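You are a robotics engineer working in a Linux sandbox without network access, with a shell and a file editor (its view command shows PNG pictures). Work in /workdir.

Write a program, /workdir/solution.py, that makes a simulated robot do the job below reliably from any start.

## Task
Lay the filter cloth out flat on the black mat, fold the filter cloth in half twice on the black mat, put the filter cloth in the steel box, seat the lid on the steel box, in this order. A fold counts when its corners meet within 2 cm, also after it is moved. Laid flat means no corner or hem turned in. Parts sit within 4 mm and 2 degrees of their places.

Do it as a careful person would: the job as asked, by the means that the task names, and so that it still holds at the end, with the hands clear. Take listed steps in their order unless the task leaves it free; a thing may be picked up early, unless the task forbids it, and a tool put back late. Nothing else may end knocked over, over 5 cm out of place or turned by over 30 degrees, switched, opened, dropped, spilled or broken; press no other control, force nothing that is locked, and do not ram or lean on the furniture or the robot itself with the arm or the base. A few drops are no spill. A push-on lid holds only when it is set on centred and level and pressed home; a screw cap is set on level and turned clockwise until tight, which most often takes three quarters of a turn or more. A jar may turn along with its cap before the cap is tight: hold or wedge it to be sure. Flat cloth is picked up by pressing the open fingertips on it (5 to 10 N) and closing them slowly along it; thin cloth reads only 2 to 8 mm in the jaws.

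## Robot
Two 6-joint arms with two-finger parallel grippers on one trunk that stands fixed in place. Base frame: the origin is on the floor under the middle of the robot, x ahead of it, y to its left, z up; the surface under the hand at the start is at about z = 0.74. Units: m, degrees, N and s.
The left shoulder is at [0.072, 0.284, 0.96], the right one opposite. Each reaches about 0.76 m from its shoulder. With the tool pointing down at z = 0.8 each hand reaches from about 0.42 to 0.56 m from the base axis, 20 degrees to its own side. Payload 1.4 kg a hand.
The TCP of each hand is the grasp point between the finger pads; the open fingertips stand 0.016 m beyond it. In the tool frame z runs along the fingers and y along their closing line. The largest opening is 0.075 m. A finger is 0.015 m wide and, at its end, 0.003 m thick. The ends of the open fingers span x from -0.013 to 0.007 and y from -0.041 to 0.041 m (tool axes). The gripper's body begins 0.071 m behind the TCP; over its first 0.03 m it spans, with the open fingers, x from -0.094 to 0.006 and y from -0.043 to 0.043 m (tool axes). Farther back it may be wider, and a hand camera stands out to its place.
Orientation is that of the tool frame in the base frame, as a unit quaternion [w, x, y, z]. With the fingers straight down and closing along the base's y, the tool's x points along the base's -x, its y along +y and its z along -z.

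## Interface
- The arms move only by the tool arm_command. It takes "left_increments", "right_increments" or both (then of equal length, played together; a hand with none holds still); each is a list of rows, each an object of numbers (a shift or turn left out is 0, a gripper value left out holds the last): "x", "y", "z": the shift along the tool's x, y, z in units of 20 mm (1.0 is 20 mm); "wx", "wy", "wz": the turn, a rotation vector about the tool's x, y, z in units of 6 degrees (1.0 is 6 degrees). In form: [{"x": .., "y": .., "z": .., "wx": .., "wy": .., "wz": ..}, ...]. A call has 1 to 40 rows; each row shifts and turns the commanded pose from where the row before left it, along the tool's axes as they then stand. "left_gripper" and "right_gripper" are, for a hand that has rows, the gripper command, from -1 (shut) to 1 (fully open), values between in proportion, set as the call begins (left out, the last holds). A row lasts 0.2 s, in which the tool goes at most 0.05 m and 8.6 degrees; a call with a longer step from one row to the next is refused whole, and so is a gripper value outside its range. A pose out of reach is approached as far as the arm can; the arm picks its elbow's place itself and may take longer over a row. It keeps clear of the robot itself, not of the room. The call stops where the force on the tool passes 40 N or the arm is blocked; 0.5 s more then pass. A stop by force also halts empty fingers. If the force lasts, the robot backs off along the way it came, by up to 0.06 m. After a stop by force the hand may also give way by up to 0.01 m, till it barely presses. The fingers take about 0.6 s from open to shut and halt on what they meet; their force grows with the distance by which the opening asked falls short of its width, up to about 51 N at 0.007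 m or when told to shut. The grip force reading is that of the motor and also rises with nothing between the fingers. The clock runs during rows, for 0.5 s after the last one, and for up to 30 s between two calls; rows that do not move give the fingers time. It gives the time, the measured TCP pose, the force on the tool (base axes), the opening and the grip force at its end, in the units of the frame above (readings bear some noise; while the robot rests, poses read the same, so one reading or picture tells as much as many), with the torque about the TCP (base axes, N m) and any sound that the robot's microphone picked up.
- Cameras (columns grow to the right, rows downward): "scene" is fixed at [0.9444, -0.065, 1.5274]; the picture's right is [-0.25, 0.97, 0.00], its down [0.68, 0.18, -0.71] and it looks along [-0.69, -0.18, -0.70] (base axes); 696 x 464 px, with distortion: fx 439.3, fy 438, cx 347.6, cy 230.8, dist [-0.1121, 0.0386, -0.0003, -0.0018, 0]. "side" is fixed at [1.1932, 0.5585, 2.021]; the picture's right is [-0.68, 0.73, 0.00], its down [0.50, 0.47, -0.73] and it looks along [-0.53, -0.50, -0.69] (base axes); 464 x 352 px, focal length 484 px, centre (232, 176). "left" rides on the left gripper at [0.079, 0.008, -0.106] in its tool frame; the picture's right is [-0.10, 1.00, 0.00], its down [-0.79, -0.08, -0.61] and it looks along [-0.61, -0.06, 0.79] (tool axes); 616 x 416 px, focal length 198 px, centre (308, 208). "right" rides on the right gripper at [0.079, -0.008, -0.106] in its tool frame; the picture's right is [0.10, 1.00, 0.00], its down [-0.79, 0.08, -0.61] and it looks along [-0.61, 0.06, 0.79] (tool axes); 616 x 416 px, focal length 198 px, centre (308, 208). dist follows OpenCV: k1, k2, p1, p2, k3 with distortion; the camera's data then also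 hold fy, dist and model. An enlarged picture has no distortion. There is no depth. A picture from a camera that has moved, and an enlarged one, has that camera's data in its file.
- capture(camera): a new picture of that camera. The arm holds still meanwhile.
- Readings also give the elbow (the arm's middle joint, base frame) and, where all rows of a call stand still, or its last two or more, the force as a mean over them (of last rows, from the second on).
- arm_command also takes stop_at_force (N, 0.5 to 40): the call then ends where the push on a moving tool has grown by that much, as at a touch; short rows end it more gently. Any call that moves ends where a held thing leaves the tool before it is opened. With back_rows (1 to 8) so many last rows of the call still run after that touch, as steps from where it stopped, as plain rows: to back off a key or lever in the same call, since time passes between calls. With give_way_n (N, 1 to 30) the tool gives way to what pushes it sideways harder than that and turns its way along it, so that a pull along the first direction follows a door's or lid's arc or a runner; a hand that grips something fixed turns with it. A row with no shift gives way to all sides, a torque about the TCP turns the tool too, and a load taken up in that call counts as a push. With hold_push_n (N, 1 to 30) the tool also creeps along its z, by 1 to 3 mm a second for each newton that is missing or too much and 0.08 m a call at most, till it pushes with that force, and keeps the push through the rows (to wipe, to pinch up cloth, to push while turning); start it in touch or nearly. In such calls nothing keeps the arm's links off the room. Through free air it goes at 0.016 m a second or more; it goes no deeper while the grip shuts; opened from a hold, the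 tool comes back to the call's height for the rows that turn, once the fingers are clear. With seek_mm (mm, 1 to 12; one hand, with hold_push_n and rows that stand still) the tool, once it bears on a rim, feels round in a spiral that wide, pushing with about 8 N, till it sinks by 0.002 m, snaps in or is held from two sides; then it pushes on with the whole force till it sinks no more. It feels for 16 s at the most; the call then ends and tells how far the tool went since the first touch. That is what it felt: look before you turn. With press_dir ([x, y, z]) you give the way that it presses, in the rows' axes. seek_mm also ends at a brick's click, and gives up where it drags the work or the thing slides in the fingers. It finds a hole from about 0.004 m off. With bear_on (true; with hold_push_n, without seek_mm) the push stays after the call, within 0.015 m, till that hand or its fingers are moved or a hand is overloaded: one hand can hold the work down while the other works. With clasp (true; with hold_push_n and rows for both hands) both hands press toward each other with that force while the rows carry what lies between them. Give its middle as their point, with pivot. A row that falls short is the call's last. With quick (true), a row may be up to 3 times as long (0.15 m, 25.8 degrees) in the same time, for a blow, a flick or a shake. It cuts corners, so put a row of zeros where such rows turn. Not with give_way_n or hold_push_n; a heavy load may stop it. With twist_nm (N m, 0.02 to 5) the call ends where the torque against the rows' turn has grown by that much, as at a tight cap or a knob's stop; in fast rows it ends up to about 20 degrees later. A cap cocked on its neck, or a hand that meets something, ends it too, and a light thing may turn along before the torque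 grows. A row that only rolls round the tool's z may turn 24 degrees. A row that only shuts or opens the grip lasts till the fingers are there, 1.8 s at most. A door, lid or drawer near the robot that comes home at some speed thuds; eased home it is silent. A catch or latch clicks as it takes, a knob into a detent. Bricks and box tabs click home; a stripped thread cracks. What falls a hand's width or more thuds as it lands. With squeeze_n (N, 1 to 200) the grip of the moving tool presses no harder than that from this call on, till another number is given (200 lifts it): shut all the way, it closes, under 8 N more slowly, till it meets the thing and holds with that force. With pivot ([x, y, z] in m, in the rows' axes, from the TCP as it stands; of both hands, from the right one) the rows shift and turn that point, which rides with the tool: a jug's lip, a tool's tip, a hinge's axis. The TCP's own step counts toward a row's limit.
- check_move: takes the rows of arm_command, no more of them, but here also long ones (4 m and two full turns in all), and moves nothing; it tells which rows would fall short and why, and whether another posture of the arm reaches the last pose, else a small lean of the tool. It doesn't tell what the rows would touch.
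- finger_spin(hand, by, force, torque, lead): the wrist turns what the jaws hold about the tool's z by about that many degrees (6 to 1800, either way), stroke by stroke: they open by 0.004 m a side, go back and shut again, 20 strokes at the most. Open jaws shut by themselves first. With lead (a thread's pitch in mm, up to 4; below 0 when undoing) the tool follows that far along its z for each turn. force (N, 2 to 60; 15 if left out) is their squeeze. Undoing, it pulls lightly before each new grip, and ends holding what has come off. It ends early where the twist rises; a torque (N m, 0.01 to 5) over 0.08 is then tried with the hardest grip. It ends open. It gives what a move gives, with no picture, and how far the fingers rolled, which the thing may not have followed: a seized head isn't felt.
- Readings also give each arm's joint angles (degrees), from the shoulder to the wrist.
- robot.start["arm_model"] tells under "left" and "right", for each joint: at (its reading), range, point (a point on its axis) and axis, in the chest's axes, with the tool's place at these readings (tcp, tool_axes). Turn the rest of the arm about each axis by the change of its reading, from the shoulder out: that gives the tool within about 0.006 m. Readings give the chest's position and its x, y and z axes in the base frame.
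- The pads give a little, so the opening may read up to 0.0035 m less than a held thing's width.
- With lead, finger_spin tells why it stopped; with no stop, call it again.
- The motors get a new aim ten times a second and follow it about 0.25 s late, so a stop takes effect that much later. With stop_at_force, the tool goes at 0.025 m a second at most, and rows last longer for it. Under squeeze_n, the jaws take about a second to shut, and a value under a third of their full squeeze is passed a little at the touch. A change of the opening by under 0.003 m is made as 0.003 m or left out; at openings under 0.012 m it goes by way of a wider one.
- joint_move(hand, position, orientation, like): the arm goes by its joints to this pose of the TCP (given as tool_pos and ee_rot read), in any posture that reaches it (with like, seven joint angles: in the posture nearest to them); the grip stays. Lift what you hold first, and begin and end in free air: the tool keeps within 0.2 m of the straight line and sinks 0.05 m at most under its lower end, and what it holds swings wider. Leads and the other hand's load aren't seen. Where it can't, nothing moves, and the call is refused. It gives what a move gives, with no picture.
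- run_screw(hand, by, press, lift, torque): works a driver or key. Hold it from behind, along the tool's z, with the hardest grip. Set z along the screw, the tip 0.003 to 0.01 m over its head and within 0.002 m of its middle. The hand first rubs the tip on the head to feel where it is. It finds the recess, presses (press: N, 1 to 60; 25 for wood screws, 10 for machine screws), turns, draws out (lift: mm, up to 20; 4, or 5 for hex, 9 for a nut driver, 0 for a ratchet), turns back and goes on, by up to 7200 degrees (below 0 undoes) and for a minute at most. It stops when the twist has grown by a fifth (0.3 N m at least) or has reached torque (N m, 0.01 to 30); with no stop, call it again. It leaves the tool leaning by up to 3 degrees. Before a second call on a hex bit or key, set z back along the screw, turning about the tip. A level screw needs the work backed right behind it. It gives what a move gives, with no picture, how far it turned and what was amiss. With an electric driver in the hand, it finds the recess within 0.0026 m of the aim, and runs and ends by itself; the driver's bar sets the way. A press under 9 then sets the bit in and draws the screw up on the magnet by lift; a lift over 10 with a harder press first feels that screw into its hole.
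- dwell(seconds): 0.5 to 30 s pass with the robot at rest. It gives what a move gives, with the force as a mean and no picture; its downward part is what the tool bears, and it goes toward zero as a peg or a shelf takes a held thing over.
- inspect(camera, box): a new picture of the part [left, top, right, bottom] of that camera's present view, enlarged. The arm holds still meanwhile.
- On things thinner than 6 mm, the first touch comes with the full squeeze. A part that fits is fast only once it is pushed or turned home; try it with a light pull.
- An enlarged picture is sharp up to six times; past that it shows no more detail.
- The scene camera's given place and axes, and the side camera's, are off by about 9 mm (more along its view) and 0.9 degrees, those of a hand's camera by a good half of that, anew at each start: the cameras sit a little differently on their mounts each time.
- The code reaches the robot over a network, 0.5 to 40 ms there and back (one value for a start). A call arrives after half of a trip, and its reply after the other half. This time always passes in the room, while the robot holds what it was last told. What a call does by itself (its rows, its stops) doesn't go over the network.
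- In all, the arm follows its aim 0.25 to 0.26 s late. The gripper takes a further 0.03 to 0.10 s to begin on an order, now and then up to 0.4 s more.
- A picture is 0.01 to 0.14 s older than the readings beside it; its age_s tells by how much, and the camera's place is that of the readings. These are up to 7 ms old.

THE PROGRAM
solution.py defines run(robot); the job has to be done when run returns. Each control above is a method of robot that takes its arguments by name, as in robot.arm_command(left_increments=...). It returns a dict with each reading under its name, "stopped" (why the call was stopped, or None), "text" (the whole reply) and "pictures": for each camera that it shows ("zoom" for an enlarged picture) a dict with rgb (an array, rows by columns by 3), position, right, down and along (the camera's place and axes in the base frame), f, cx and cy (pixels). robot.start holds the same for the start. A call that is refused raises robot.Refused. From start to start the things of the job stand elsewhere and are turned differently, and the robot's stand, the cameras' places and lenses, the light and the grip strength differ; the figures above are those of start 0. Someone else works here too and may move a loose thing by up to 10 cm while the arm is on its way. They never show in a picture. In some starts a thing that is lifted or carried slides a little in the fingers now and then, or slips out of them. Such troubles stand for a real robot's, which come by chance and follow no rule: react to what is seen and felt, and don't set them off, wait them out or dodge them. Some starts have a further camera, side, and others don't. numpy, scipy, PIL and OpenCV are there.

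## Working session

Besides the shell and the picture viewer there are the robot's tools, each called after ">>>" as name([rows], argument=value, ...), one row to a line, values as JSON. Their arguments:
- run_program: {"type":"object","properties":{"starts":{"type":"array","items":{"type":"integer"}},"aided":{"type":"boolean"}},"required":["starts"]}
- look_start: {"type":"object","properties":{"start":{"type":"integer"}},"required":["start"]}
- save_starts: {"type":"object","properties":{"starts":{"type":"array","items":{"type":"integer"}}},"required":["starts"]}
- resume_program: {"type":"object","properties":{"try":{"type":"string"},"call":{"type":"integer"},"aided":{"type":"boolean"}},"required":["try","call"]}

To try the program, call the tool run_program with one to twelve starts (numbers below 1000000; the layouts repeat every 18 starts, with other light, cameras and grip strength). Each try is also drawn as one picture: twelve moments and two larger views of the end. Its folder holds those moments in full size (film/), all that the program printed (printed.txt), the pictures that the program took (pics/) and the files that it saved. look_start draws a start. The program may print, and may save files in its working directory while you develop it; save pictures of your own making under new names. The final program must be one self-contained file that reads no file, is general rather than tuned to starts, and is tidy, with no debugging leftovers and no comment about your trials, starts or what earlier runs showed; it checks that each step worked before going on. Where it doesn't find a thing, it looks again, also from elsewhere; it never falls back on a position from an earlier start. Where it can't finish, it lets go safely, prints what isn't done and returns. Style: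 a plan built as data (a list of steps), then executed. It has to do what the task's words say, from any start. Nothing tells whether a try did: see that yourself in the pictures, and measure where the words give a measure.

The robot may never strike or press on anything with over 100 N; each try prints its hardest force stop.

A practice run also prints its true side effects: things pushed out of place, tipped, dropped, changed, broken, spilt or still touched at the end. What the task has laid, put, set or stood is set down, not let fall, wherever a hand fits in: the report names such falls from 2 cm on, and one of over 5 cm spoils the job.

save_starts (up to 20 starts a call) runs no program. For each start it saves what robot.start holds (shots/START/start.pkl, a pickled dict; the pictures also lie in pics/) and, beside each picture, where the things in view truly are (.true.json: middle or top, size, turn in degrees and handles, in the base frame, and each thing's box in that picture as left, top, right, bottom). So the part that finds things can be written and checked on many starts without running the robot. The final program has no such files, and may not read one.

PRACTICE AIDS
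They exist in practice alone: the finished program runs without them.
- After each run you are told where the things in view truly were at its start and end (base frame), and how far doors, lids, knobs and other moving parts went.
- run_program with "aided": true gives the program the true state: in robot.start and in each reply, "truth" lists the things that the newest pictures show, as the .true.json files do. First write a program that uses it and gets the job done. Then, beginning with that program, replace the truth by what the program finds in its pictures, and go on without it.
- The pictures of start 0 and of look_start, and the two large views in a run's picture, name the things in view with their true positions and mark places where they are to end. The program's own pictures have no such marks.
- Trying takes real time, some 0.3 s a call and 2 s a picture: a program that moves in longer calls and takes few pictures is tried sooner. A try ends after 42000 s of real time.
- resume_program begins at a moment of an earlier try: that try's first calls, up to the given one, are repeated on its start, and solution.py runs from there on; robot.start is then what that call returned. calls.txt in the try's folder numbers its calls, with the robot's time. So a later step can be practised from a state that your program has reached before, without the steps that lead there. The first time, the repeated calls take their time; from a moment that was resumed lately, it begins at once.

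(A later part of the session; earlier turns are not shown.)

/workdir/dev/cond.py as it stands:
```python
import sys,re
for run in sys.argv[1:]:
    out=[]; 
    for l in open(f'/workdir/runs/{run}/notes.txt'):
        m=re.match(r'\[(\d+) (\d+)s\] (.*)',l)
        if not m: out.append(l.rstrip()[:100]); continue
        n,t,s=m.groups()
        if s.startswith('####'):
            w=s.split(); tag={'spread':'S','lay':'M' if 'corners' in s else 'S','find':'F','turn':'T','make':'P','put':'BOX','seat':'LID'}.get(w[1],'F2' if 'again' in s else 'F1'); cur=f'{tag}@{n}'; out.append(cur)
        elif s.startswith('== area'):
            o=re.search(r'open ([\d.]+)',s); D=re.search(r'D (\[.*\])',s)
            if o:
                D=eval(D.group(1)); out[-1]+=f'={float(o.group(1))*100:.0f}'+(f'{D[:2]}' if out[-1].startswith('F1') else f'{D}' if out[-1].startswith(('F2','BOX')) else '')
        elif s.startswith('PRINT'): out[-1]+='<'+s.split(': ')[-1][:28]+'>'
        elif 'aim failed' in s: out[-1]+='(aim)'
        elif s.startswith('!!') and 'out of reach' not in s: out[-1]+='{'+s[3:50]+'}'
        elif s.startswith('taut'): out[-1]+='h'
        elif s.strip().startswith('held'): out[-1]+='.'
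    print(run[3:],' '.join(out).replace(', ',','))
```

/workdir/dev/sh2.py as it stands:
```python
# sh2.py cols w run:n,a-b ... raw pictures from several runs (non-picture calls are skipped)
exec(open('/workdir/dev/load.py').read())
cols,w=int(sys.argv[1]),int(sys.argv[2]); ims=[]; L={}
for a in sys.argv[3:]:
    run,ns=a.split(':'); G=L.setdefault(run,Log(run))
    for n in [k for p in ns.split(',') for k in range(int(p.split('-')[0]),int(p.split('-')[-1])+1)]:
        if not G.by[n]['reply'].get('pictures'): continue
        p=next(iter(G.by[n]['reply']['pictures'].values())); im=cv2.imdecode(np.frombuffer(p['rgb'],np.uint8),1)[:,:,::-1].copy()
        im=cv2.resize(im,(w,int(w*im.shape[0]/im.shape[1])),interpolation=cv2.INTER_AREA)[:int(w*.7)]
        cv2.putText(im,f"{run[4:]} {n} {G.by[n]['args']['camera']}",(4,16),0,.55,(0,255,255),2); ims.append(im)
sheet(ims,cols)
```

```bash
cd /workdir; python3 dev/an60.py $(ls runs|grep -E '^041') | cut -c1-150; python3 dev/cond.py $(ls runs|grep ^041) | cut -c1-260 | head -80
```

```text
## 041_start163 flat z [ 1  9  1 11] nbW hem 1 dD 9  False False 
  224 238s  F1  snap pres top-bottom (ahead,out,z) near [0 3 4] far [-2 -2  2] z [ 9 13  3  1] 
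  242 255s  F1  == area   top-bottom (ahead,out,z) near [-1  2  3] far [-2 -2  2] z [ 9 12  3  1] 
  275 289s  F2  == area   out [ 4  2 -5 -1] lat [ 2  1 -2 -1] z [ 9  9 16 11] D 13 xy 10
  290 306s  BOX snap taken out [-2  3  0  0] lat [13  2 -9 -5] z [10 19 25 18] D 27 xy 22
  294 308s  BOX snap lifted out [-3  2  2 -1] lat [ 19  -1 -13  -6] z [48 69 69 65] D 38 xy 32
  298 310s  BOX snap hanging out [-11   4   5   2] lat [ 25  -3 -12 -10] z [196 212 216 216] D 45 xy 41
  302 314s  BOX snap laid out [-11   5   3   3] lat [13 -2 -9 -2] z [ 1 15 23 22] D 34 xy 25
  311 321s  BOX == area   out [-16   6   5   5] lat [ 19  -1 -11  -7] z [ 1  5 12 13] D 38 xy 37
## 041_start164 flat z [10  1  1  4] nbW hem 1 dD -3  False False 
  243 282s  F1  snap pres top-bottom (ahead,out,z) near [5 5 2] far [ 3 -6  1] z [1 3 2 1] 
  259 297s  F1  == area   top-bottom (ahead,out,z) near [5 3 2] far [ 3 -6  1] z [1 3 2 1] 
  292 334s  F2  == area   out [ 6  4 -3 -7] lat [ 3 -5  3 -1] z [ 1  2 19  8] D 20 xy 14
  307 349s  BOX snap taken out [-2  2  1 -2] lat [-4 -6  8  2] z [ 1  9 24 25] D 26 xy 13
  311 351s  BOX snap lifted out [  8  12  -8 -11] lat [  4   1   5 -11] z [ 1  5 60 76] D 79 xy 26
  315 353s  BOX snap hanging out [ 27  31 -14 -43] lat [ 34  31 -29 -36] z [  1   6  12 233] D 252 xy 100
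  319 357s  BOX snap laid out [  8  12 -26   5] lat [ 13  12 -45  19] z [ 1  6  1 24] D 74 xy 71
  328 364s  BOX == area   out [  7  10 -28  11] lat [ 13  12 -44  19] z [1 5 1 0] D 74 xy 74
## 041_start167 flat z [8 1 2 2] nbW hem 1 dD 7  False False 
  208 238s  F1  snap pres top-bottom (ahead,out,z) near [ 4 10  0] far [ -2 -12  -3] z [1 1 4 7] 
  222 250s  F1  == area   top-bottom (ahead,out,z) near [1 4 1] far [ -4 -11  -3] z [1 2 4 7] 
  255 284s  F2  == area   out [ 2 -1 -3  2] lat [ 4 -2  1 -2] z [ 1  2 13 14] D 14 xy 7
  269 299s  BOX snap taken out [-4  1 -2  4] lat [14 -2 -5 -7] z [ 6  9 20 16] D 24 xy 22
  273 301s  BOX snap lifted out [-10   0   2   7] lat [11  3 -8 -6] z [35 38 59 56] D 33 xy 24
  277 304s  BOX snap hanging out [-11  -3   6   8] lat [ 8  5 -7 -6] z [183 190 214 211] D 39 xy 24
  281 308s  BOX snap laid out [-20   2   8  10] lat [ 17  12 -14 -16] z [ 1  1 13  3] D 45 xy 45
  290 315s  BOX == area   out [-25   2   9  14] lat [ 21  15 -16 -20] z [ 1  1 14  5] D 57 xy 57
## 041_start169 flat z [9 3 7 1] nbW hem 1 dD 6  False False 
  375 380s  F1  snap pres top-bottom (ahead,out,z) near [1 8 7] far [ 3 -3  5] z [ 1  8 10  5] 
  390 393s  F1  == area   top-bottom (ahead,out,z) near [-1  3  8] far [ 1 -3  5] z [ 1  9 10  5] 
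  423 428s  F2  == area   out [ 4  6 -4 -6] lat [ 3  0  1 -4] z [ 1  7 14 17] D 20 xy 13
  438 444s  BOX snap taken out [-4  5 -2  0] lat [  8   4  -2 -10] z [ 2  9 17 23] D 28 xy 19
  442 446s  BOX snap lifted out [-10  -1   4   7] lat [ 19   3  -6 -16] z [38 37 60 60] D 44 xy 38
  446 449s  BOX snap hanging out [-11   4   4   4] lat [ 15   3  -3 -15] z [186 194 212 208] D 40 xy 34
  450 453s  BOX snap laid out [-18  -4  10  11] lat [ 11  -2   1 -10] z [ 1  1 11 21] D 41 xy 36
  459 464s  BOX == area   out [-21  -7  11  17] lat [ 13  -1  -2 -10] z [1 1 1 9] D 45 xy 44
## 041_start170 flat z [ 1 13 10 10] nbW hem 1 dD 8  False False 
  180 198s  F1  snap pres top-bottom (ahead,out,z) near [ 2 10  6] far [-8 -3 11] z [ 9 15 12  1] 
  195 211s  F1  == area   top-bottom (ahead,out,z) near [2 4 8] far [-10  -3  11] z [ 9 17 12  1] 
  228 250s  F2  == area   out [ 1  3  4 -8] lat [ 3 -1 -3  1] z [ 6  8 10 18] D 15 xy 13
  243 266s  BOX snap taken out [-4  1  4 -1] lat [ 3  1 -2 -2] z [16 20 22 34] D 19 xy 9
  247 268s  BOX snap lifted out [-4  1  3 -1] lat [ 3  1 -3 -1] z [69 72 74 86] D 18 xy 9
  251 270s  BOX snap hanging out [-5  1  4  1] lat [ 2  1 -4  1] z [209 212 215 226] D 18 xy 10
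  255 275s  BOX snap laid out [-7  2  4  1] lat [ 8 -4 -5  1] z [19 18 22 35] D 19 xy 17
  264 281s  BOX == area   out [-9  0  5  4] lat [ 3 -3 -4  4] z [5 5 1 6] D 15 xy 15
## 041_start171 flat z [10  8  9  1] nbW hem -1 dD 22  True True 
  519 527s  F1  snap pres top-bottom (ahead,out,z) near [-10  18   9] far [-2 -9  8] z [ 1 10 12  4] 
  535 541s  F1  == area   top-bottom (ahead,out,z) near [-10  14  10] far [-3 -9  8] z [ 1 11 12  4] 
## 041_start172 flat z [7 1 3 5] nbW hem -1 dD 15  True True 
  199 229s  F1  snap pres top-bottom (ahead,out,z) near [1 8 4] far [  0 -12   5] z [1 5 6 1] 
  217 246s  F1  == area   top-bottom (ahead,out,z) near [1 8 4] far [  0 -12   5] z [1 5 6 1] 
  250 279s  F2  == area   out [-5 -1  7  0] lat [ 2 -6  7 -3] z [ 1  2  1 13] D 17 xy 16
  265 295s  BOX snap taken out [-8  3 -2  7] lat [-4 -4  5  2] z [11 21 11 22] D 20 xy 16
  269 297s  BOX snap lifted out [-9  3 -1  7] lat [-6 -3  5  3] z [63 72 62 73] D 21 xy 19
  273 300s  BOX snap hanging out [-8  4 -2  7] lat [-6 -2  5  3] z [215 222 213 223] D 19 xy 17
  277 304s  BOX snap laid out [-6  3 -2  6] lat [-2 -4  5  0] z [11 21 11 19] D 15 xy 12
  286 310s  BOX == area   out [-13   2   4   8] lat [-11  -1  11   1] z [ 2  5  3 18] D 29 xy 28
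## 041_start174 flat z [13  1  1  1] nbW hem -1 dD 6  True True 
  229 266s  F1  snap pres top-bottom (ahead,out,z) near [ 1 15  0] far [ 0 -1  2] z [1 1 3 1] 
  245 280s  F1  == area   top-bottom (ahead,out,z) near [ 2 14  0] far [-1 -1  2] z [1 1 3 1] 
  281 321s  F2  == area   out [-3  5  0 -3] lat [10  1 -7 -5] z [ 1  1 11  5] D 20 xy 17
  296 336s  BOX snap taken out [-14  -6   8  11] lat [-9  8  3 -2] z [ 5 11 18 17] D 29 xy 26
  300 338s  BOX snap lifted out [-13  -6   8  11] lat [-8  8  2 -1] z [50 57 65 64] D 29 xy 25
  304 341s  BOX snap hanging out [-14  -6   8  11] lat [-7  8  2 -2] z [206 214 222 221] D 29 xy 25
  308 345s  BOX snap laid out [-14  -3   8  10] lat [-10   8   3  -1] z [ 6 10 16 15] D 28 xy 26
  317 352s  BOX == area   out [-19  -1   9  11] lat [-8  5  0  2] z [2 1 7 8] D 32 xy 31
## 041_start175 flat z [5 6 1 1] nbW hem 1 dD 10  False False 
  511 501s  F1  snap pres top-bottom (ahead,out,z) near [ 6  6 11] far [-8 -4  2] z [ 5 16  3  1] 
  525 514s  F1  == area   top-bottom (ahead,out,z) near [ 4  0 11] far [-8 -4  2] z [ 5 16  3  1] 
     LEFT 542 0.09 False
  558 549s  F2  == area   out [ 7  7 -8 -5] lat [ 0 -4  4  0] z [ 1  6 17 13] D 22 xy 17
  573 565s  BOX snap taken out [ 2  7 -5 -4] lat [ 5  0  0 -6] z [ 1  5 21 16] D 22 xy 13
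  577 567s  BOX snap lifted out [-1  6 -3 -2] lat [ 1  2  2 -4] z [35 43 62 57] D 27 xy 10
  581 570s  BOX snap hanging out [-1  6 -2 -2] lat [ 0  2  2 -5] z [198 206 225 220] D 27 xy 10
  585 574s  BOX snap laid out [-9  3  6  0] lat [ 2 -3  2 -1] z [ 1  1 15 12] D 20 xy 15
  594 580s  BOX == area   out [-10   5   5   0] lat [ 5 -4  1 -3] z [ 1  1 10  7] D 18 xy 16
## 041_start176 flat z [1 1 6 3] nbW hem 1 dD -10  False False 
  190 232s  F1  snap pres top-bottom (ahead,out,z) near [5 5 1] far [ 4 -2  7] z [4 5 8 1] 
  204 244s  F1  == area   top-bottom (ahead,out,z) near [2 2 0] far [ 1 -2  7] z [5 5 8 1] 
  240 282s  F2  == area   out [ 4  5 -6 -4] lat [ 4 -1  0 -3] z [ 4  4 13  7] D 15 xy 11
  255 299s  BOX snap taken out [-1  3 -4  2] lat [ 4 -4  5 -6] z [22 27 34 48] D 28 xy 13
  259 301s  BOX snap lifted out [-1  3 -3  2] lat [ 4 -4  5 -5] z [ 75  79  87 100] D 27 xy 12
  263 304s  BOX snap hanging out [-1  2 -3  2] lat [ 3 -3  5 -5] z [233 238 245 260] D 28 xy 11
  267 308s  BOX snap laid out [-1  3 -4  1] lat [ 1 -2  6 -5] z [20 27 37 50] D 31 xy 12
  277 316s  BOX == area   out [-4 -1  0  5] lat [-3 -7  7  4] z [ 8  9 14 15] D 14 xy 13
## 041_start178 flat z [1 1 2 2] nbW hem 1 dD 8  False False 
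  357 433s  F1  snap pres top-bottom (ahead,out,z) near [-2  8  0] far [-11   6   2] z [1 1 3 1] 
  372 446s  F1  == area   top-bottom (ahead,out,z) near [-3  2  1] far [-13   6   2] z [1 2 3 1] 
  379 450s  F2  == area   out [ 113  116 -108 -121] lat [ 114  115 -112 -117] z [1 2 3 1] D 332 xy 332
  386 452s  F2  == area   out [ 113  116 -108 -121] lat [ 114  115 -112 -117] z [1 2 3 1] D 332 xy 332
  393 454s  F2  == area   out [ 113  116 -108 -121] lat [ 114  115 -112 -117] z [1 2 3 1] D 332 xy 332
_start163 F@12=28 S@26.=37 S@47...h=97 M@108.=97 M@145.=98 F1@182=50[3,4] F2@242..=26[2,5,6,7,11,13] BOX@275.=22[4,10,12,30,36,38]
_start164 F@12=27 S@26.=36 S@47{stopped in row 3 (left hand): the held thing le}...h=68 S@90..h=99 S@119..h=98 M@164.=99 F1@201=50[6,7] F2@259..=26[8,13,13,16,20,20] BOX@292.=25[5,7,8,67,68,74]
_start166 F@12=27 S@26.=37 S@47..h=39 S@76..h=29 S@106..h=31 S@138.=37 S@159..h=94 S@193..h=96 S@221..h=97 M@270.=98 M@307..h=98 S@335..h=99 M@380..h=99
_start167 F@12=29 S@26.=44 S@47..h=73 S@77..h=99 M@121.=99 F1@158=50[4,12] F2@222..=26[6,7,12,12,13,14] BOX@255.=24[11,27,34,38,52,57]
_start169 F@12=30 S@26.=44 S@47..h=93 S@77..h=100 M@121.=100 T@158..h=99 M@202.=99 M@239.=98 S@260..h=100 M@304.=100 F1@341=50[6,9] F2@390..=26[6,7,12,15,16,20] BOX@423.=23[13,18,19,28,35,45]
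_start170 F@12=28 S@26.=34 S@47...h=98 M@105.=99 F1@142=51[9,15] F2@195..=26[3,5,8,15,15,15] BOX@228.=22[6,8,9,10,13,15]
_start171 F@12=33 S@26.=39 S@47..h=54 S@76..h=97 S@107..h=99 M@151..h=100 M@195.=99 M@232.=99 S@253..h=100 M@300..h=100 M@344.=100 M@381..h=100 M@428.=100 F1@465=50[12,20]
_start172 F@12=27 S@26.=35 S@47..h=57 S@79..h=97 M@123.=97 F1@160=49[9,13] F2@217..=26[10,11,13,14,16,17] BOX@250.=24[12,15,18,18,28,29]
_start174 F@12=28 S@26.=43 S@47..h=57 S@77..h=95 S@106..h=99 M@150.=100 F1@187=51[2,14] F2@245..=26[7,11,12,14,16,20] BOX@281.=21[3,12,14,22,29,32]
_start175 F@12=25 S@26.=35 S@47..h=46 S@75..h=97 S@103..h=99 M@147.=99 M@184.=99 M@221..h=100 M@265.=99 M@310.=100 M@347..h=100 M@391.=100 M@428..h=100 F1@473=51[9,12] F2@525..=27[6,7,14,17,20,22] BOX@558.=20[8,8,10,13,16,18]
_start176 F@12=29 S@26.=42 S@50..h=62 S@79..h=98 F1@124{stopped in row 3 (left hand): the held thing le}=50[3,7] F2@204..=26[6,7,10,11,14,15] BOX@240.=19[5,6,12,14,14,14]
_start178 F@12=29 S@26.=46 S@47..h=82 S@76..h=46 S@105..h=54 S@136.=51 S@157..h=62 S@186..h=98 M@230.=98 M@267..h=99 F1@311=51[4,14] F2@372<the corners are out of reach>=51[4,14,316,319,329,332] F2@379<the corners are out of reach>=51[4,14,316,319,329,332] F2@
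```

```bash
cd /workdir; for r in 163 170 172 176; do grep -E 'snap (taken|lifted|hanging|laid)|swept|press r|shape|folded' runs/041_start$r/notes.txt | tail -9 | cut -c1-110 | sed 's/\[\[.*//' ; done; python3 dev/sh2.py 6 360 041_start163:286-311 041_start170:239-264
```

```text
[284 304s]   swept w72 lag 1 z3.7
[290 306s]   snap taken pic288 
[294 308s]   snap lifted pic292 
[298 310s]   snap hanging pic296 
[302 314s]   snap laid pic300 
[311 321s] shape [152, 160] fill 0.819
[311 321s] folded False
[311 321s] shape [152, 160] fill 0.676
[311 321s] LEFT UNDONE shape
[237 264s]   swept w62 lag -1 z2.8
[243 266s]   snap taken pic241 
[247 268s]   snap lifted pic245 
[251 270s]   snap hanging pic249 
[255 275s]   snap laid pic253 
[264 281s] shape [136, 163] fill 0.772
[264 281s] folded False
[264 281s] shape [136, 163] fill 0.637
[264 281s] LEFT UNDONE shape
[259 294s]   swept w110 lag -1 z1.5
[265 295s]   snap taken pic263 
[269 297s]   snap lifted pic267 
[273 300s]   snap hanging pic271 
[277 304s]   snap laid pic275 
[286 310s] shape [152, 161] fill 0.809
[286 310s] folded False
[286 310s] shape [152, 161] fill 0.668
[286 310s] LEFT UNDONE shape
[249 297s]   swept w62 lag -3 z4.2
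[255 299s]   snap taken pic253 
[259 301s]   snap lifted pic257 
[263 304s]   snap hanging pic261 
[267 308s]   snap laid pic265 
[277 316s] shape [123, 173] fill 0.621
[277 316s] folded False
[277 316s] shape [123, 173] fill 0.512
[277 316s] LEFT UNDONE shape
```

View /workdir/dev/t.png

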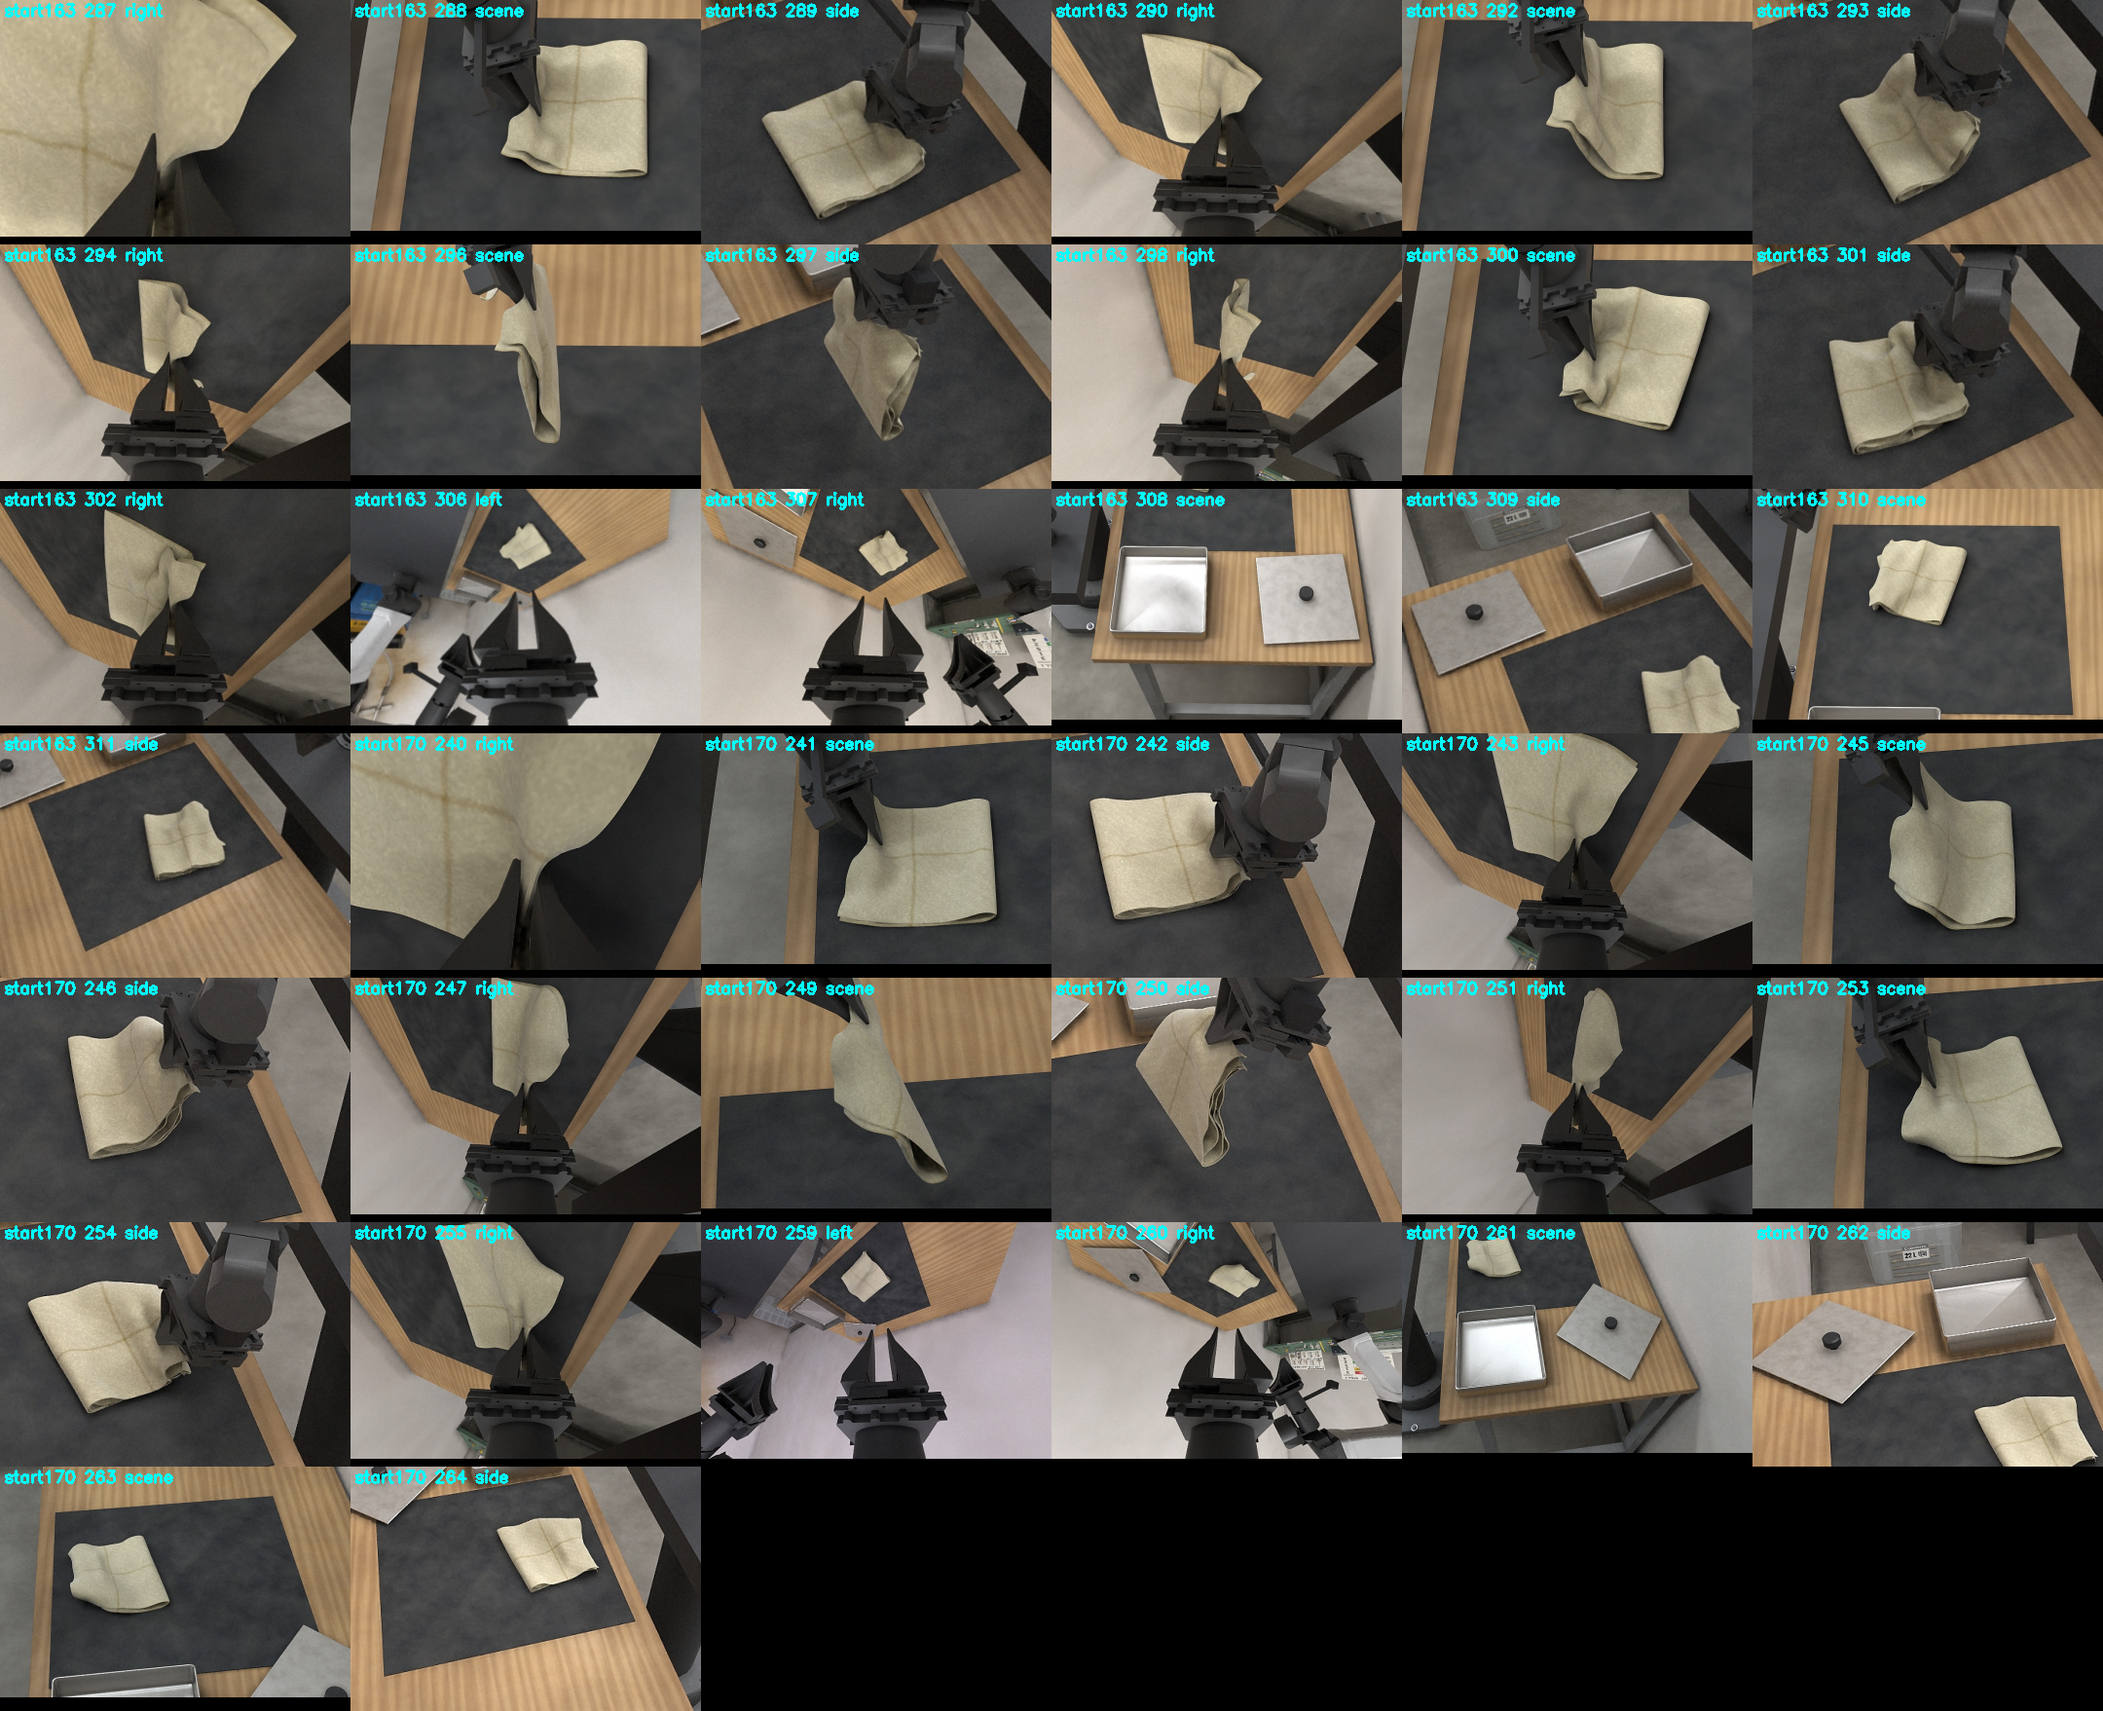

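```bash
cd /workdir; python3 dev/an60.py $(ls runs|grep -E '^03[5678]') 2>/dev/null | grep -v 'snap ' | awk '/^##/{p=($0~/nbS/)} p' | grep -v LID | cut -c1-140
```

```text
## 035_start55 flat z [5 4 9 9] nbS hem -1 dD 21  [0, -1] 
  288 333s  F1  == area   top-bottom (ahead,out,z) near [12  0  7] far [ 2 -1 17] z [ 3 10 21  4]  0.008 [-11, 3, 1] [-6, 13, 3]
  324 371s  F2  == area   out [ 10   1   5 -15] lat [ -1 -13  11   4] z [ 3  8  1 18] D 29 xy 25
     LEFT 340 0.15 False
  350 403s  BOX == area   out [ 4 -4  1 -1] lat [ -2 -10   5   7] z [ 1  3  2 24] D 27 xy 17
## 035_start56 flat z [6 8 2 2] nbS hem 1 dD 1  [11, 1] 
  213 235s  F1  == area   top-bottom (ahead,out,z) near [7 0 9] far [5 0 2] z [ 1 10  3  1]  0.008 [-1, 2, 2] [-4, -1, 4]
  245 269s  F2  == area   out [-1 -2  8 -4] lat [ 6 -5  4 -4] z [1 4 3 8] D 15 xy 14
     LEFT 258 0.30 True
  268 295s  BOX == area   out [-19  -4  15   8] lat [  9  -3   4 -10] z [ 1  1 -1  2] D 34 xy 34
## 035_start56 flat z [12  1 12  6] nbS hem 1 dD -8  [-4, 1] 
  501 564s  F1  == area   top-bottom (ahead,out,z) near [13 11  2] far [19  0 14] z [-1  1 15  1]  0.008 [-2, 4, 1] [-5, 1, 2]
## 035_start57 flat z [ 0 10  5  3] nbS hem 1 dD 17  [21, 1] 
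  290 330s  F1  == area   top-bottom (ahead,out,z) near [23 -5  7] far [ 3 -6  5] z [ 5 12  6  1]  0.008 [-2, 1, 4] [-4, 0, 4]
  323 361s  F2  == area   out [  4  -5  11 -10] lat [ 4 -8  6 -2] z [ 4 11 17 18] D 23 xy 23
     LEFT 336 0.29 True
  346 386s  BOX == area   out [-13  -4  16   1] lat [11 -5  3 -8] z [ 2  7  5 19] D 30 xy 30
## 035_start61 flat z [1 3 3 7] nbS hem -1 dD 1  [-33, -1] 
  351 388s  F1  == area   top-bottom (ahead,out,z) near [ 4 -3  5] far [-3 -4  4] z [1 6 5 1]  0.008 [-2, -1, 0] [-3, 1, 1]
  387 429s  F2  == area   out [  5   2   7 -13] lat [-3 -8  8  3] z [ 1  2  9 15] D 24 xy 21
     LEFT 400 0.11 False
  415 464s  BOX == area   out [ 6 -4  6 -8] lat [  4 -11   5   2] z [ 3  3  9 19] D 21 xy 18
## 035_start62 flat z [1 6 4 4] nbS hem -1 dD 6  [-37, -1] 
  262 269s  F1  == area   top-bottom (ahead,out,z) near [11  6  6] far [ 6 -3  3] z [2 8 4 1]  0.008 [-2, -1, 2] [-4, 1, 2]
  297 309s  F2  == area   out [-2 -6 11 -3] lat [12 -6  4 -9] z [ 3  1  1 11] D 23 xy 21
  325 344s  BOX == area   out [ 2 -7  6 -1] lat [ 15  -4   2 -13] z [15  4  8 16] D 28 xy 28
## 035_start66 flat z [11 11  1 11] nbS hem 1 dD 11  [1, 1] 
  279 349s  F1  == area   top-bottom (ahead,out,z) near [24 -2  9] far [ 5 -5  8] z [ 6 15  9  1]  0.008 [-4, 2, 1] [-4, 1, 2]
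  311 381s  F2  == area   out [  7  -5  12 -14] lat [  6 -11  10  -5] z [ 6 12  9 19] D 32 xy 30
  339 415s  BOX == area   out [-2 -3 13 -8] lat [  2 -11  10  -1] z [16 17 11 26] D 28 xy 26
## 035_start68 flat z [14  7 11  1] nbS hem 1 dD -5  [11, 1] 
  304 323s  F1  == area   top-bottom (ahead,out,z) near [8 4 9] far [ 6 -7  6] z [ 1 10 15  9]  0.008 [-3, 2, 3] [-4, 1, 3]
  337 358s  F2  == area   out [ 1 -2  8 -6] lat [ 10  -3   4 -10] z [ 1  3  5 13] D 24 xy 21
  365 392s  BOX == area   out [ 2 -2  2 -2] lat [  9   2   3 -14] z [ 3  4  7 12] D 25 xy 24
## 035_start71 flat z [1 3 3 1] nbS hem -1 dD 11  [-33, -1] 
  295 318s  F1  == area   top-bottom (ahead,out,z) near [9 8 1] far [ 5 -1  4] z [ 3  4 10  6]  0.008 [-3, 0, 1] [-3, -1, 2]
  328 352s  F2  == area   out [ 0 -1  9 -8] lat [ 9 -5  1 -5] z [ 2  1  2 15] D 23 xy 19
     LEFT 344 0.39 True
  354 382s  BOX == area   out [-19  -2  15   6] lat [ 11  -1   1 -12] z [ 1  1  1 12] D 36 xy 35
## 036_start73 flat z [ 1 10 -1  1] nbS hem 1 dD 15  [29, 1] 
  208 223s  F1  == area   top-bottom (ahead,out,z) near [ 9  4 10] far [12 18 -1] z [ 2 12 11 12] 
     LEFT 225 0.09 False
  235 253s  F2  == area   out [ 111  103 -105 -109] lat [ 117  106 -116 -107] z [ 2 12 18 16] D 318 xy 317
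## 036_start75 flat z [1 3 1 1] nbS hem 1 dD -2  [64, 1] 
  481 499s  F1  == area   top-bottom (ahead,out,z) near [10  9  7] far [ 8 -7 -4] z [ 3 10  4  8] 
## 036_start76 flat z [7 7 5 1] nbS hem 1 dD 1  [17, 1] 
  318 335s  F1  == area   top-bottom (ahead,out,z) near [6 6 4] far [ 7 -2  0] z [5 9 9 9] 
  357 374s  F2  == area   out [-5 -4 10 -1] lat [ 3 -3  5 -5] z [4 4 0 8] D 16 xy 16
     LEFT 370 0.13 False
  385 408s  BOX == area   out [-3 -7  8  2] lat [ 8 -1  2 -9] z [3 8 3 3] D 18 xy 18
## 036_start80 flat z [13  3  1  1] nbS hem -1 dD -9  [-33, -1] 
  346 366s  F1  == area   top-bottom (ahead,out,z) near [6 5 8] far [ 4 -5 -1] z [1 9 2 3] 
  379 401s  F2  == area   out [-2 -2 10 -6] lat [ 2 -4  5 -3] z [ 1  2 10 19] D 20 xy 18
     LEFT 392 0.37 True
  402 429s  BOX == area   out [-26  -4  18  12] lat [  4   1   4 -10] z [1 1 2 4] D 44 xy 44
## 036_start84 flat z [1 7 8 1] nbS hem -1 dD 1  [-9, -1] 
  269 286s  F1  == area   top-bottom (ahead,out,z) near [12  9  6] far [ 8 -1  6] z [ 3  9 13  7] 
  302 320s  F2  == area   out [-2 -4  8 -2] lat [ 6 -4  6 -8] z [2 4 2 7] D 18 xy 17
     LEFT 315 0.11 False
  330 355s  BOX == area   out [ 1 -7  7 -1] lat [ 13  -2   4 -15] z [5 9 7 6] D 28 xy 28
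## 036_start85 flat z [3 4 1 1] nbS hem -1 dD -1  [-15, -1] 
  470 500s  F1  == area   top-bottom (ahead,out,z) near [6 2 4] far [ 5 -5  0] z [2 6 5 5] 
## 036_start88 flat z [1 7 4 5] nbS hem 1 dD 4  [1, 1] 
  257 290s  F1  == area   top-bottom (ahead,out,z) near [10  8  8] far [ 5 -5  7] z [1 9 8 1] 
  289 327s  F2  == area   out [-2 -2 10 -5] lat [12 -4  0 -8] z [1 3 3 6] D 21 xy 21
     LEFT 302 0.09 False
  317 361s  BOX == area   out [ 1 -7  9 -3] lat [ 7 -4  4 -6] z [ 3 11  3 14] D 20 xy 18
## 037_start100 flat z [ 7  1  1 12] nbS hem -1 dD 2  [1, -1] 
  187 219s  F1  == area   top-bottom (ahead,out,z) near [6 9 0] far [ 6 -5  0] z [1 1 1 1] 
  224 253s  F1  == area   top-bottom (ahead,out,z) near [4 3 1] far [ 4 -4  0] z [1 2 1 1] 
  234 264s  F2  == area   out [ 113  112 -115 -110] lat [ 120  115 -117 -117] z [1 2 1 1] D 329 xy 329
  244 275s  F2  == area   out [ 113  112 -115 -110] lat [ 120  115 -117 -117] z [1 2 1 1] D 329 xy 329
  282 315s  F2  == area   out [ 0  0  9 -9] lat [ -6 -12  12   6] z [ 1  2 10 10] D 28 xy 26
  340 384s  BOX == area   out [-21  -8  19  10] lat [-3 -7 12 -3] z [ 1  1 15 13] D 45 xy 43
## 037_start102 flat z [6 7 1 1] nbS hem -1 dD 14  [-25, -1] 
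  260 292s  F1  == area   top-bottom (ahead,out,z) near [10  5  6] far [ 5 -1  0] z [3 9 9 9] 
  297 328s  F1  == area   top-bottom (ahead,out,z) near [9 5 6] far [ 5 -1  0] z [3 9 9 9] 
  329 361s  F2  == area   out [ 3 -2  5 -6] lat [ 6 -4  2 -4] z [ 1  5 12 12] D 17 xy 13
     LEFT 342 0.11 False
  357 396s  BOX == area   out [-1 -2  6 -3] lat [ 5 -1  1 -5] z [10  9 18 19] D 14 xy 11
## 037_start107 flat z [ 5 20  1  9] nbS hem -1 dD 9  [-43, -1] 
  279 312s  F1  == area   top-bottom (ahead,out,z) near [ 9 -3 21] far [13  5  6] z [ 1 22 24 18] 
  316 352s  F1  == area   top-bottom (ahead,out,z) near [ 8 -4 22] far [13  5  6] z [ 1 23 24 18] 
     LEFT 333 0.09 False
  349 387s  F2  == area   out [-1 -2  9 -6] lat [ -4 -14  13   5] z [ 1  8  9 11] D 30 xy 30
  401 448s  BOX == area   out [-20 -11  19  12] lat [ -1 -12  10   3] z [1 1 5 7] D 41 xy 40
## 037_start95 flat z [8 5 2 1] nbS hem 1 dD 12  [11, 1] 
  259 320s  F1  == area   top-bottom (ahead,out,z) near [10  3  4] far [ 8 -4  6] z [3 7 7 1] 
  296 354s  F1  == area   top-bottom (ahead,out,z) near [8 4 4] far [ 8 -4  6] z [3 7 7 1] 
  331 390s  F2  == area   out [  7   6   5 -17] lat [10 -2  0 -7] z [ 3  1 12 15] D 32 xy 29
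  359 425s  BOX == area   out [-3 -9 18 -6] lat [ 8 -2  0 -6] z [ 8  3  7 20] D 27 xy 27
## 037_start97 flat z [1 6 4 1] nbS hem -1 dD 2  [-12, -1] 
  330 377s  F1  == area   top-bottom (ahead,out,z) near [9 7 5] far [12  0  3] z [ 4  9 14 11] 
  367 412s  F1  == area   top-bottom (ahead,out,z) near [9 7 6] far [12  0  3] z [ 3  9 14 11] 
  400 447s  F2  == area   out [ 2  2  4 -7] lat [11 -7  4 -8] z [2 5 5 7] D 22 xy 22
## 038_start112 flat z [ 9  1  2 17] nbS hem 1 dD 8  [-5, 1] 
  220 247s  F1  == area   top-bottom (ahead,out,z) near [ 3 -4  3] far [ 2 -7  5] z [1 4 6 1] 
  255 281s  F2  == area   out [ 1 -2 10 -9] lat [-5 -4  6  3] z [ 1  3 -1 17] D 27 xy 20
     LEFT 268 0.33 True
  278 307s  BOX == area   out [ -5 -14  14   5] lat [ 0 -4  8 -4] z [ 1  2 -1 16] D 31 xy 30
## 038_start117 flat z [ 1 11  1  3] nbS hem -1 dD 2  [-18, -1] 
  313 337s  F1  == area   top-bottom (ahead,out,z) near [-2 -6 10] far [-2 -2  2] z [ 2 12  3  1] 
  349 375s  F2  == area   out [  5   3   4 -11] lat [-17 -19  22  14] z [ 3 11  7 15] D 41 xy 40
## 038_start124 flat z [3 8 1 5] nbS hem 1 dD 1  [-6, 1] 
  225 257s  F1  == area   top-bottom (ahead,out,z) near [ 7 -2  4] far [-1  0  2] z [ 8 12  3  1] 
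  259 292s  F2  == area   out [-3 -7 14 -4] lat [-11 -14  15  10] z [ 6  7 -1  6] D 36 xy 35
```

```bash
cd /workdir; for r in $(ls runs|grep -E '^039'); do echo $r; sed -n '/#### put the cloth in the box 1/,/#### seat/p' runs/$r/notes.txt | grep -E 'swept|held Scoop|LEFT' | cut -c1-220 | head -3; done; sed -n '/#### fold the cloth in half again 1/,+3p' runs/041_start178/notes.txt | cut -c1-200; grep -n 'area' runs/041_start178/notes.txt | sed -n 11,13p
```

```text
039_start127
[380 407s]   swept w45 lag -1 z1.6
[383 408s]    held Scoop r sw0 op58 st5.0 ld12 sl0.85 | w45 z10 pinch 53 tool [[2, 1, -4], [7, 2, -5], [1, 1, -18], [9, 1, -21]]
[385 410s]    LEFT pic385 share 0.07 missed False tool [[2, 0, -5], [8, 2, -5], [1, 1, -18], [9, 1, -21]] z [64, 64, 77, 80]
039_start128
[358 430s]   swept w43 lag -0 z1.9
[361 431s]    held Scoop r sw0 op58 st5.0 ld12 sl0.85 | w42 z10 pinch 52 tool [[-4, 1, -5], [-3, 1, -8], [-1, 8, 4], [-8, 1, -18]]
[363 433s]    LEFT pic363 share 0.09 missed False tool [[-3, 2, -4], [-2, 2, -8], [1, 7, 6], [-8, 1, -19]] z [63, 67, 52, 77]
039_start129
[424 498s]   swept w40 lag 5 z0.4
[427 499s]    held Scoop r sw0 op58 st5.0 ld12 sl0.85 | w40 z15 pinch 47 tool [[1, 1, -1], [7, 6, 6], [10, 1, -32], [11, -2, -33]]
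[429 501s]    LEFT pic429 share 0.09 missed False tool [[1, 1, -2], [6, 6, 6], [9, 1, -33], [11, -2, -33]] z [62, 54, 93, 94]
039_start130
[217 255s]   swept w32 lag -1 z1.7
[220 256s]    held Scoop r sw0 op58 st5.0 ld12 sl0.85 | w32 z9 pinch 53 tool [[-10, 2, -6], [-4, 10, -9], [2, 1, -16], [-7, 0, -26]]
[222 258s]    LEFT pic222 share 0.30 missed True tool [[-10, 2, -6], [1, 2, -16], [-7, 1, -26], [-1, 53, 42]] z [70, 80, 90, 13]
039_start131
[226 258s]   swept w42 lag -3 z5.4
[229 259s]    held Scoop r sw0 op58 st5.0 ld12 sl0.85 | w42 z15 pinch 55 tool [[1, -3, -6], [0, -2, -9], [0, -1, -16], [0, -3, -23]]
[231 261s]    LEFT pic231 share 0.06 missed False tool [[-1, -2, -4], [-2, -1, -6], [-1, -1, -14], [-3, -2, -22]] z [64, 66, 74, 81]
039_start132
039_start134
[306 340s]   swept w37 lag 5 z2.2
[309 341s]    held Scoop r sw0 op58 st5.0 ld12 sl0.85 | w37 z8 pinch 47 tool [[-2, 0, -1], [3, 0, -8], [-1, 15, -9], [0, 1, -32]]
[311 343s]    LEFT pic311 share 0.30 missed True tool [[-1, 0, -1], [3, 0, -8], [0, 0, -32], [11, 58, 47]] z [69, 75, 99, 10]
039_start135
[250 298s]   swept w38 lag -1 z6.7
[253 299s]    held Scoop r sw0 op58 st5.0 ld12 sl0.85 | w38 z13 pinch 53 tool [[-2, -2, -10], [-2, -2, -16], [11, -2, -22], [5, 0, -31]]
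[255 301s]    LEFT pic255 share 0.16 missed False tool [[-1, -2, -9], [-1, -1, -14], [12, -1, -21], [6, 1, -29]] z [70, 75, 82, 90]
039_start137
[288 343s]   swept w35 lag 2 z3.3
[291 344s]    held Scoop r sw0 op58 st5.0 ld12 sl0.85 | w35 z14 pinch 50 tool [[-9, -1, -1], [3, -1, -12], [-11, -1, -6], [-1, 0, -17]]
[293 346s]    LEFT pic293 share 0.12 missed False tool [[-10, 1, -1], [2, 0, -11], [-12, 0, -6], [-1, 0, -16]] z [62, 72, 67, 77]
039_start139
[312 360s]   swept w42 lag 3 z3.0
[315 361s]    held Scoop r sw0 op58 st5.0 ld12 sl0.85 | w42 z16 pinch 49 tool [[6, -1, -5], [13, -2, 0], [17, -3, -12], [5, -2, -43]]
[317 363s]    LEFT pic317 share 0.12 missed False tool [[4, -1, -4], [10, -1, 0], [14, -2, -11], [2, 2, -42]] z [63, 59, 70, 101]
039_start140
[401 475s]   swept w56 lag -1 z3.0
[404 476s]    held Scoop r sw0 op58 st5.0 ld12 sl0.85 | w56 z12 pinch 53 tool [[3, -2, -1], [3, -3, -4], [3, -3, -5], [6, -4, -6]]
[406 479s]    LEFT pic406 share 0.11 missed False tool [[2, -2, -1], [1, -2, -4], [1, -2, -5], [5, -3, -5]] z [61, 64, 65, 65]
039_start142
[380 400s]   swept w41 lag 4 z1.6
[383 401s]    held Scoop r sw0 op58 st5.0 ld12 sl0.85 | w41 z10 pinch 48 tool [[-9, 1, -6], [-11, 1, -13], [-21, 1, -19], [-11, -2, -33]]
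[385 403s]    LEFT pic385 share 0.06 missed False tool [[-9, 2, -5], [-11, 2, -13], [-21, 2, -19], [-11, -1, -32]] z [66, 73, 79, 93]
[372 446s] #### fold the cloth in half again 1
[372 446s] fold plan inf [-201, 116] [-191, -11]
[372 446s] PRINT fold the cloth in half again: the corners are out of reach
[379 450s] == area 0.0493 open 0.510 top 0.765 [[-215, 134, 2], [-212, 132, 1], [117, 130, 1], [104, 136, 3]] D [4, 14, 316, 319, 329, 332]
134:[372 446s] == area 0.0494 open 0.510 top 0.765 [[-215, 134, 2], [-212, 132, 1], [117, 130, 1], [104, 136, 3]] D [4, 14, 316, 319, 329, 332]
141:[379 450s] == area 0.0493 open 0.510 top 0.765 [[-215, 134, 2], [-212, 132, 1], [117, 130, 1], [104, 136, 3]] D [4, 14, 316, 319, 329, 332]
147:[386 452s] == area 0.0494 open 0.510 top 0.765 [[-215, 134, 2], [-212, 132, 1], [117, 130, 1], [104, 136, 3]] D [4, 14, 316, 319, 329, 332]
```

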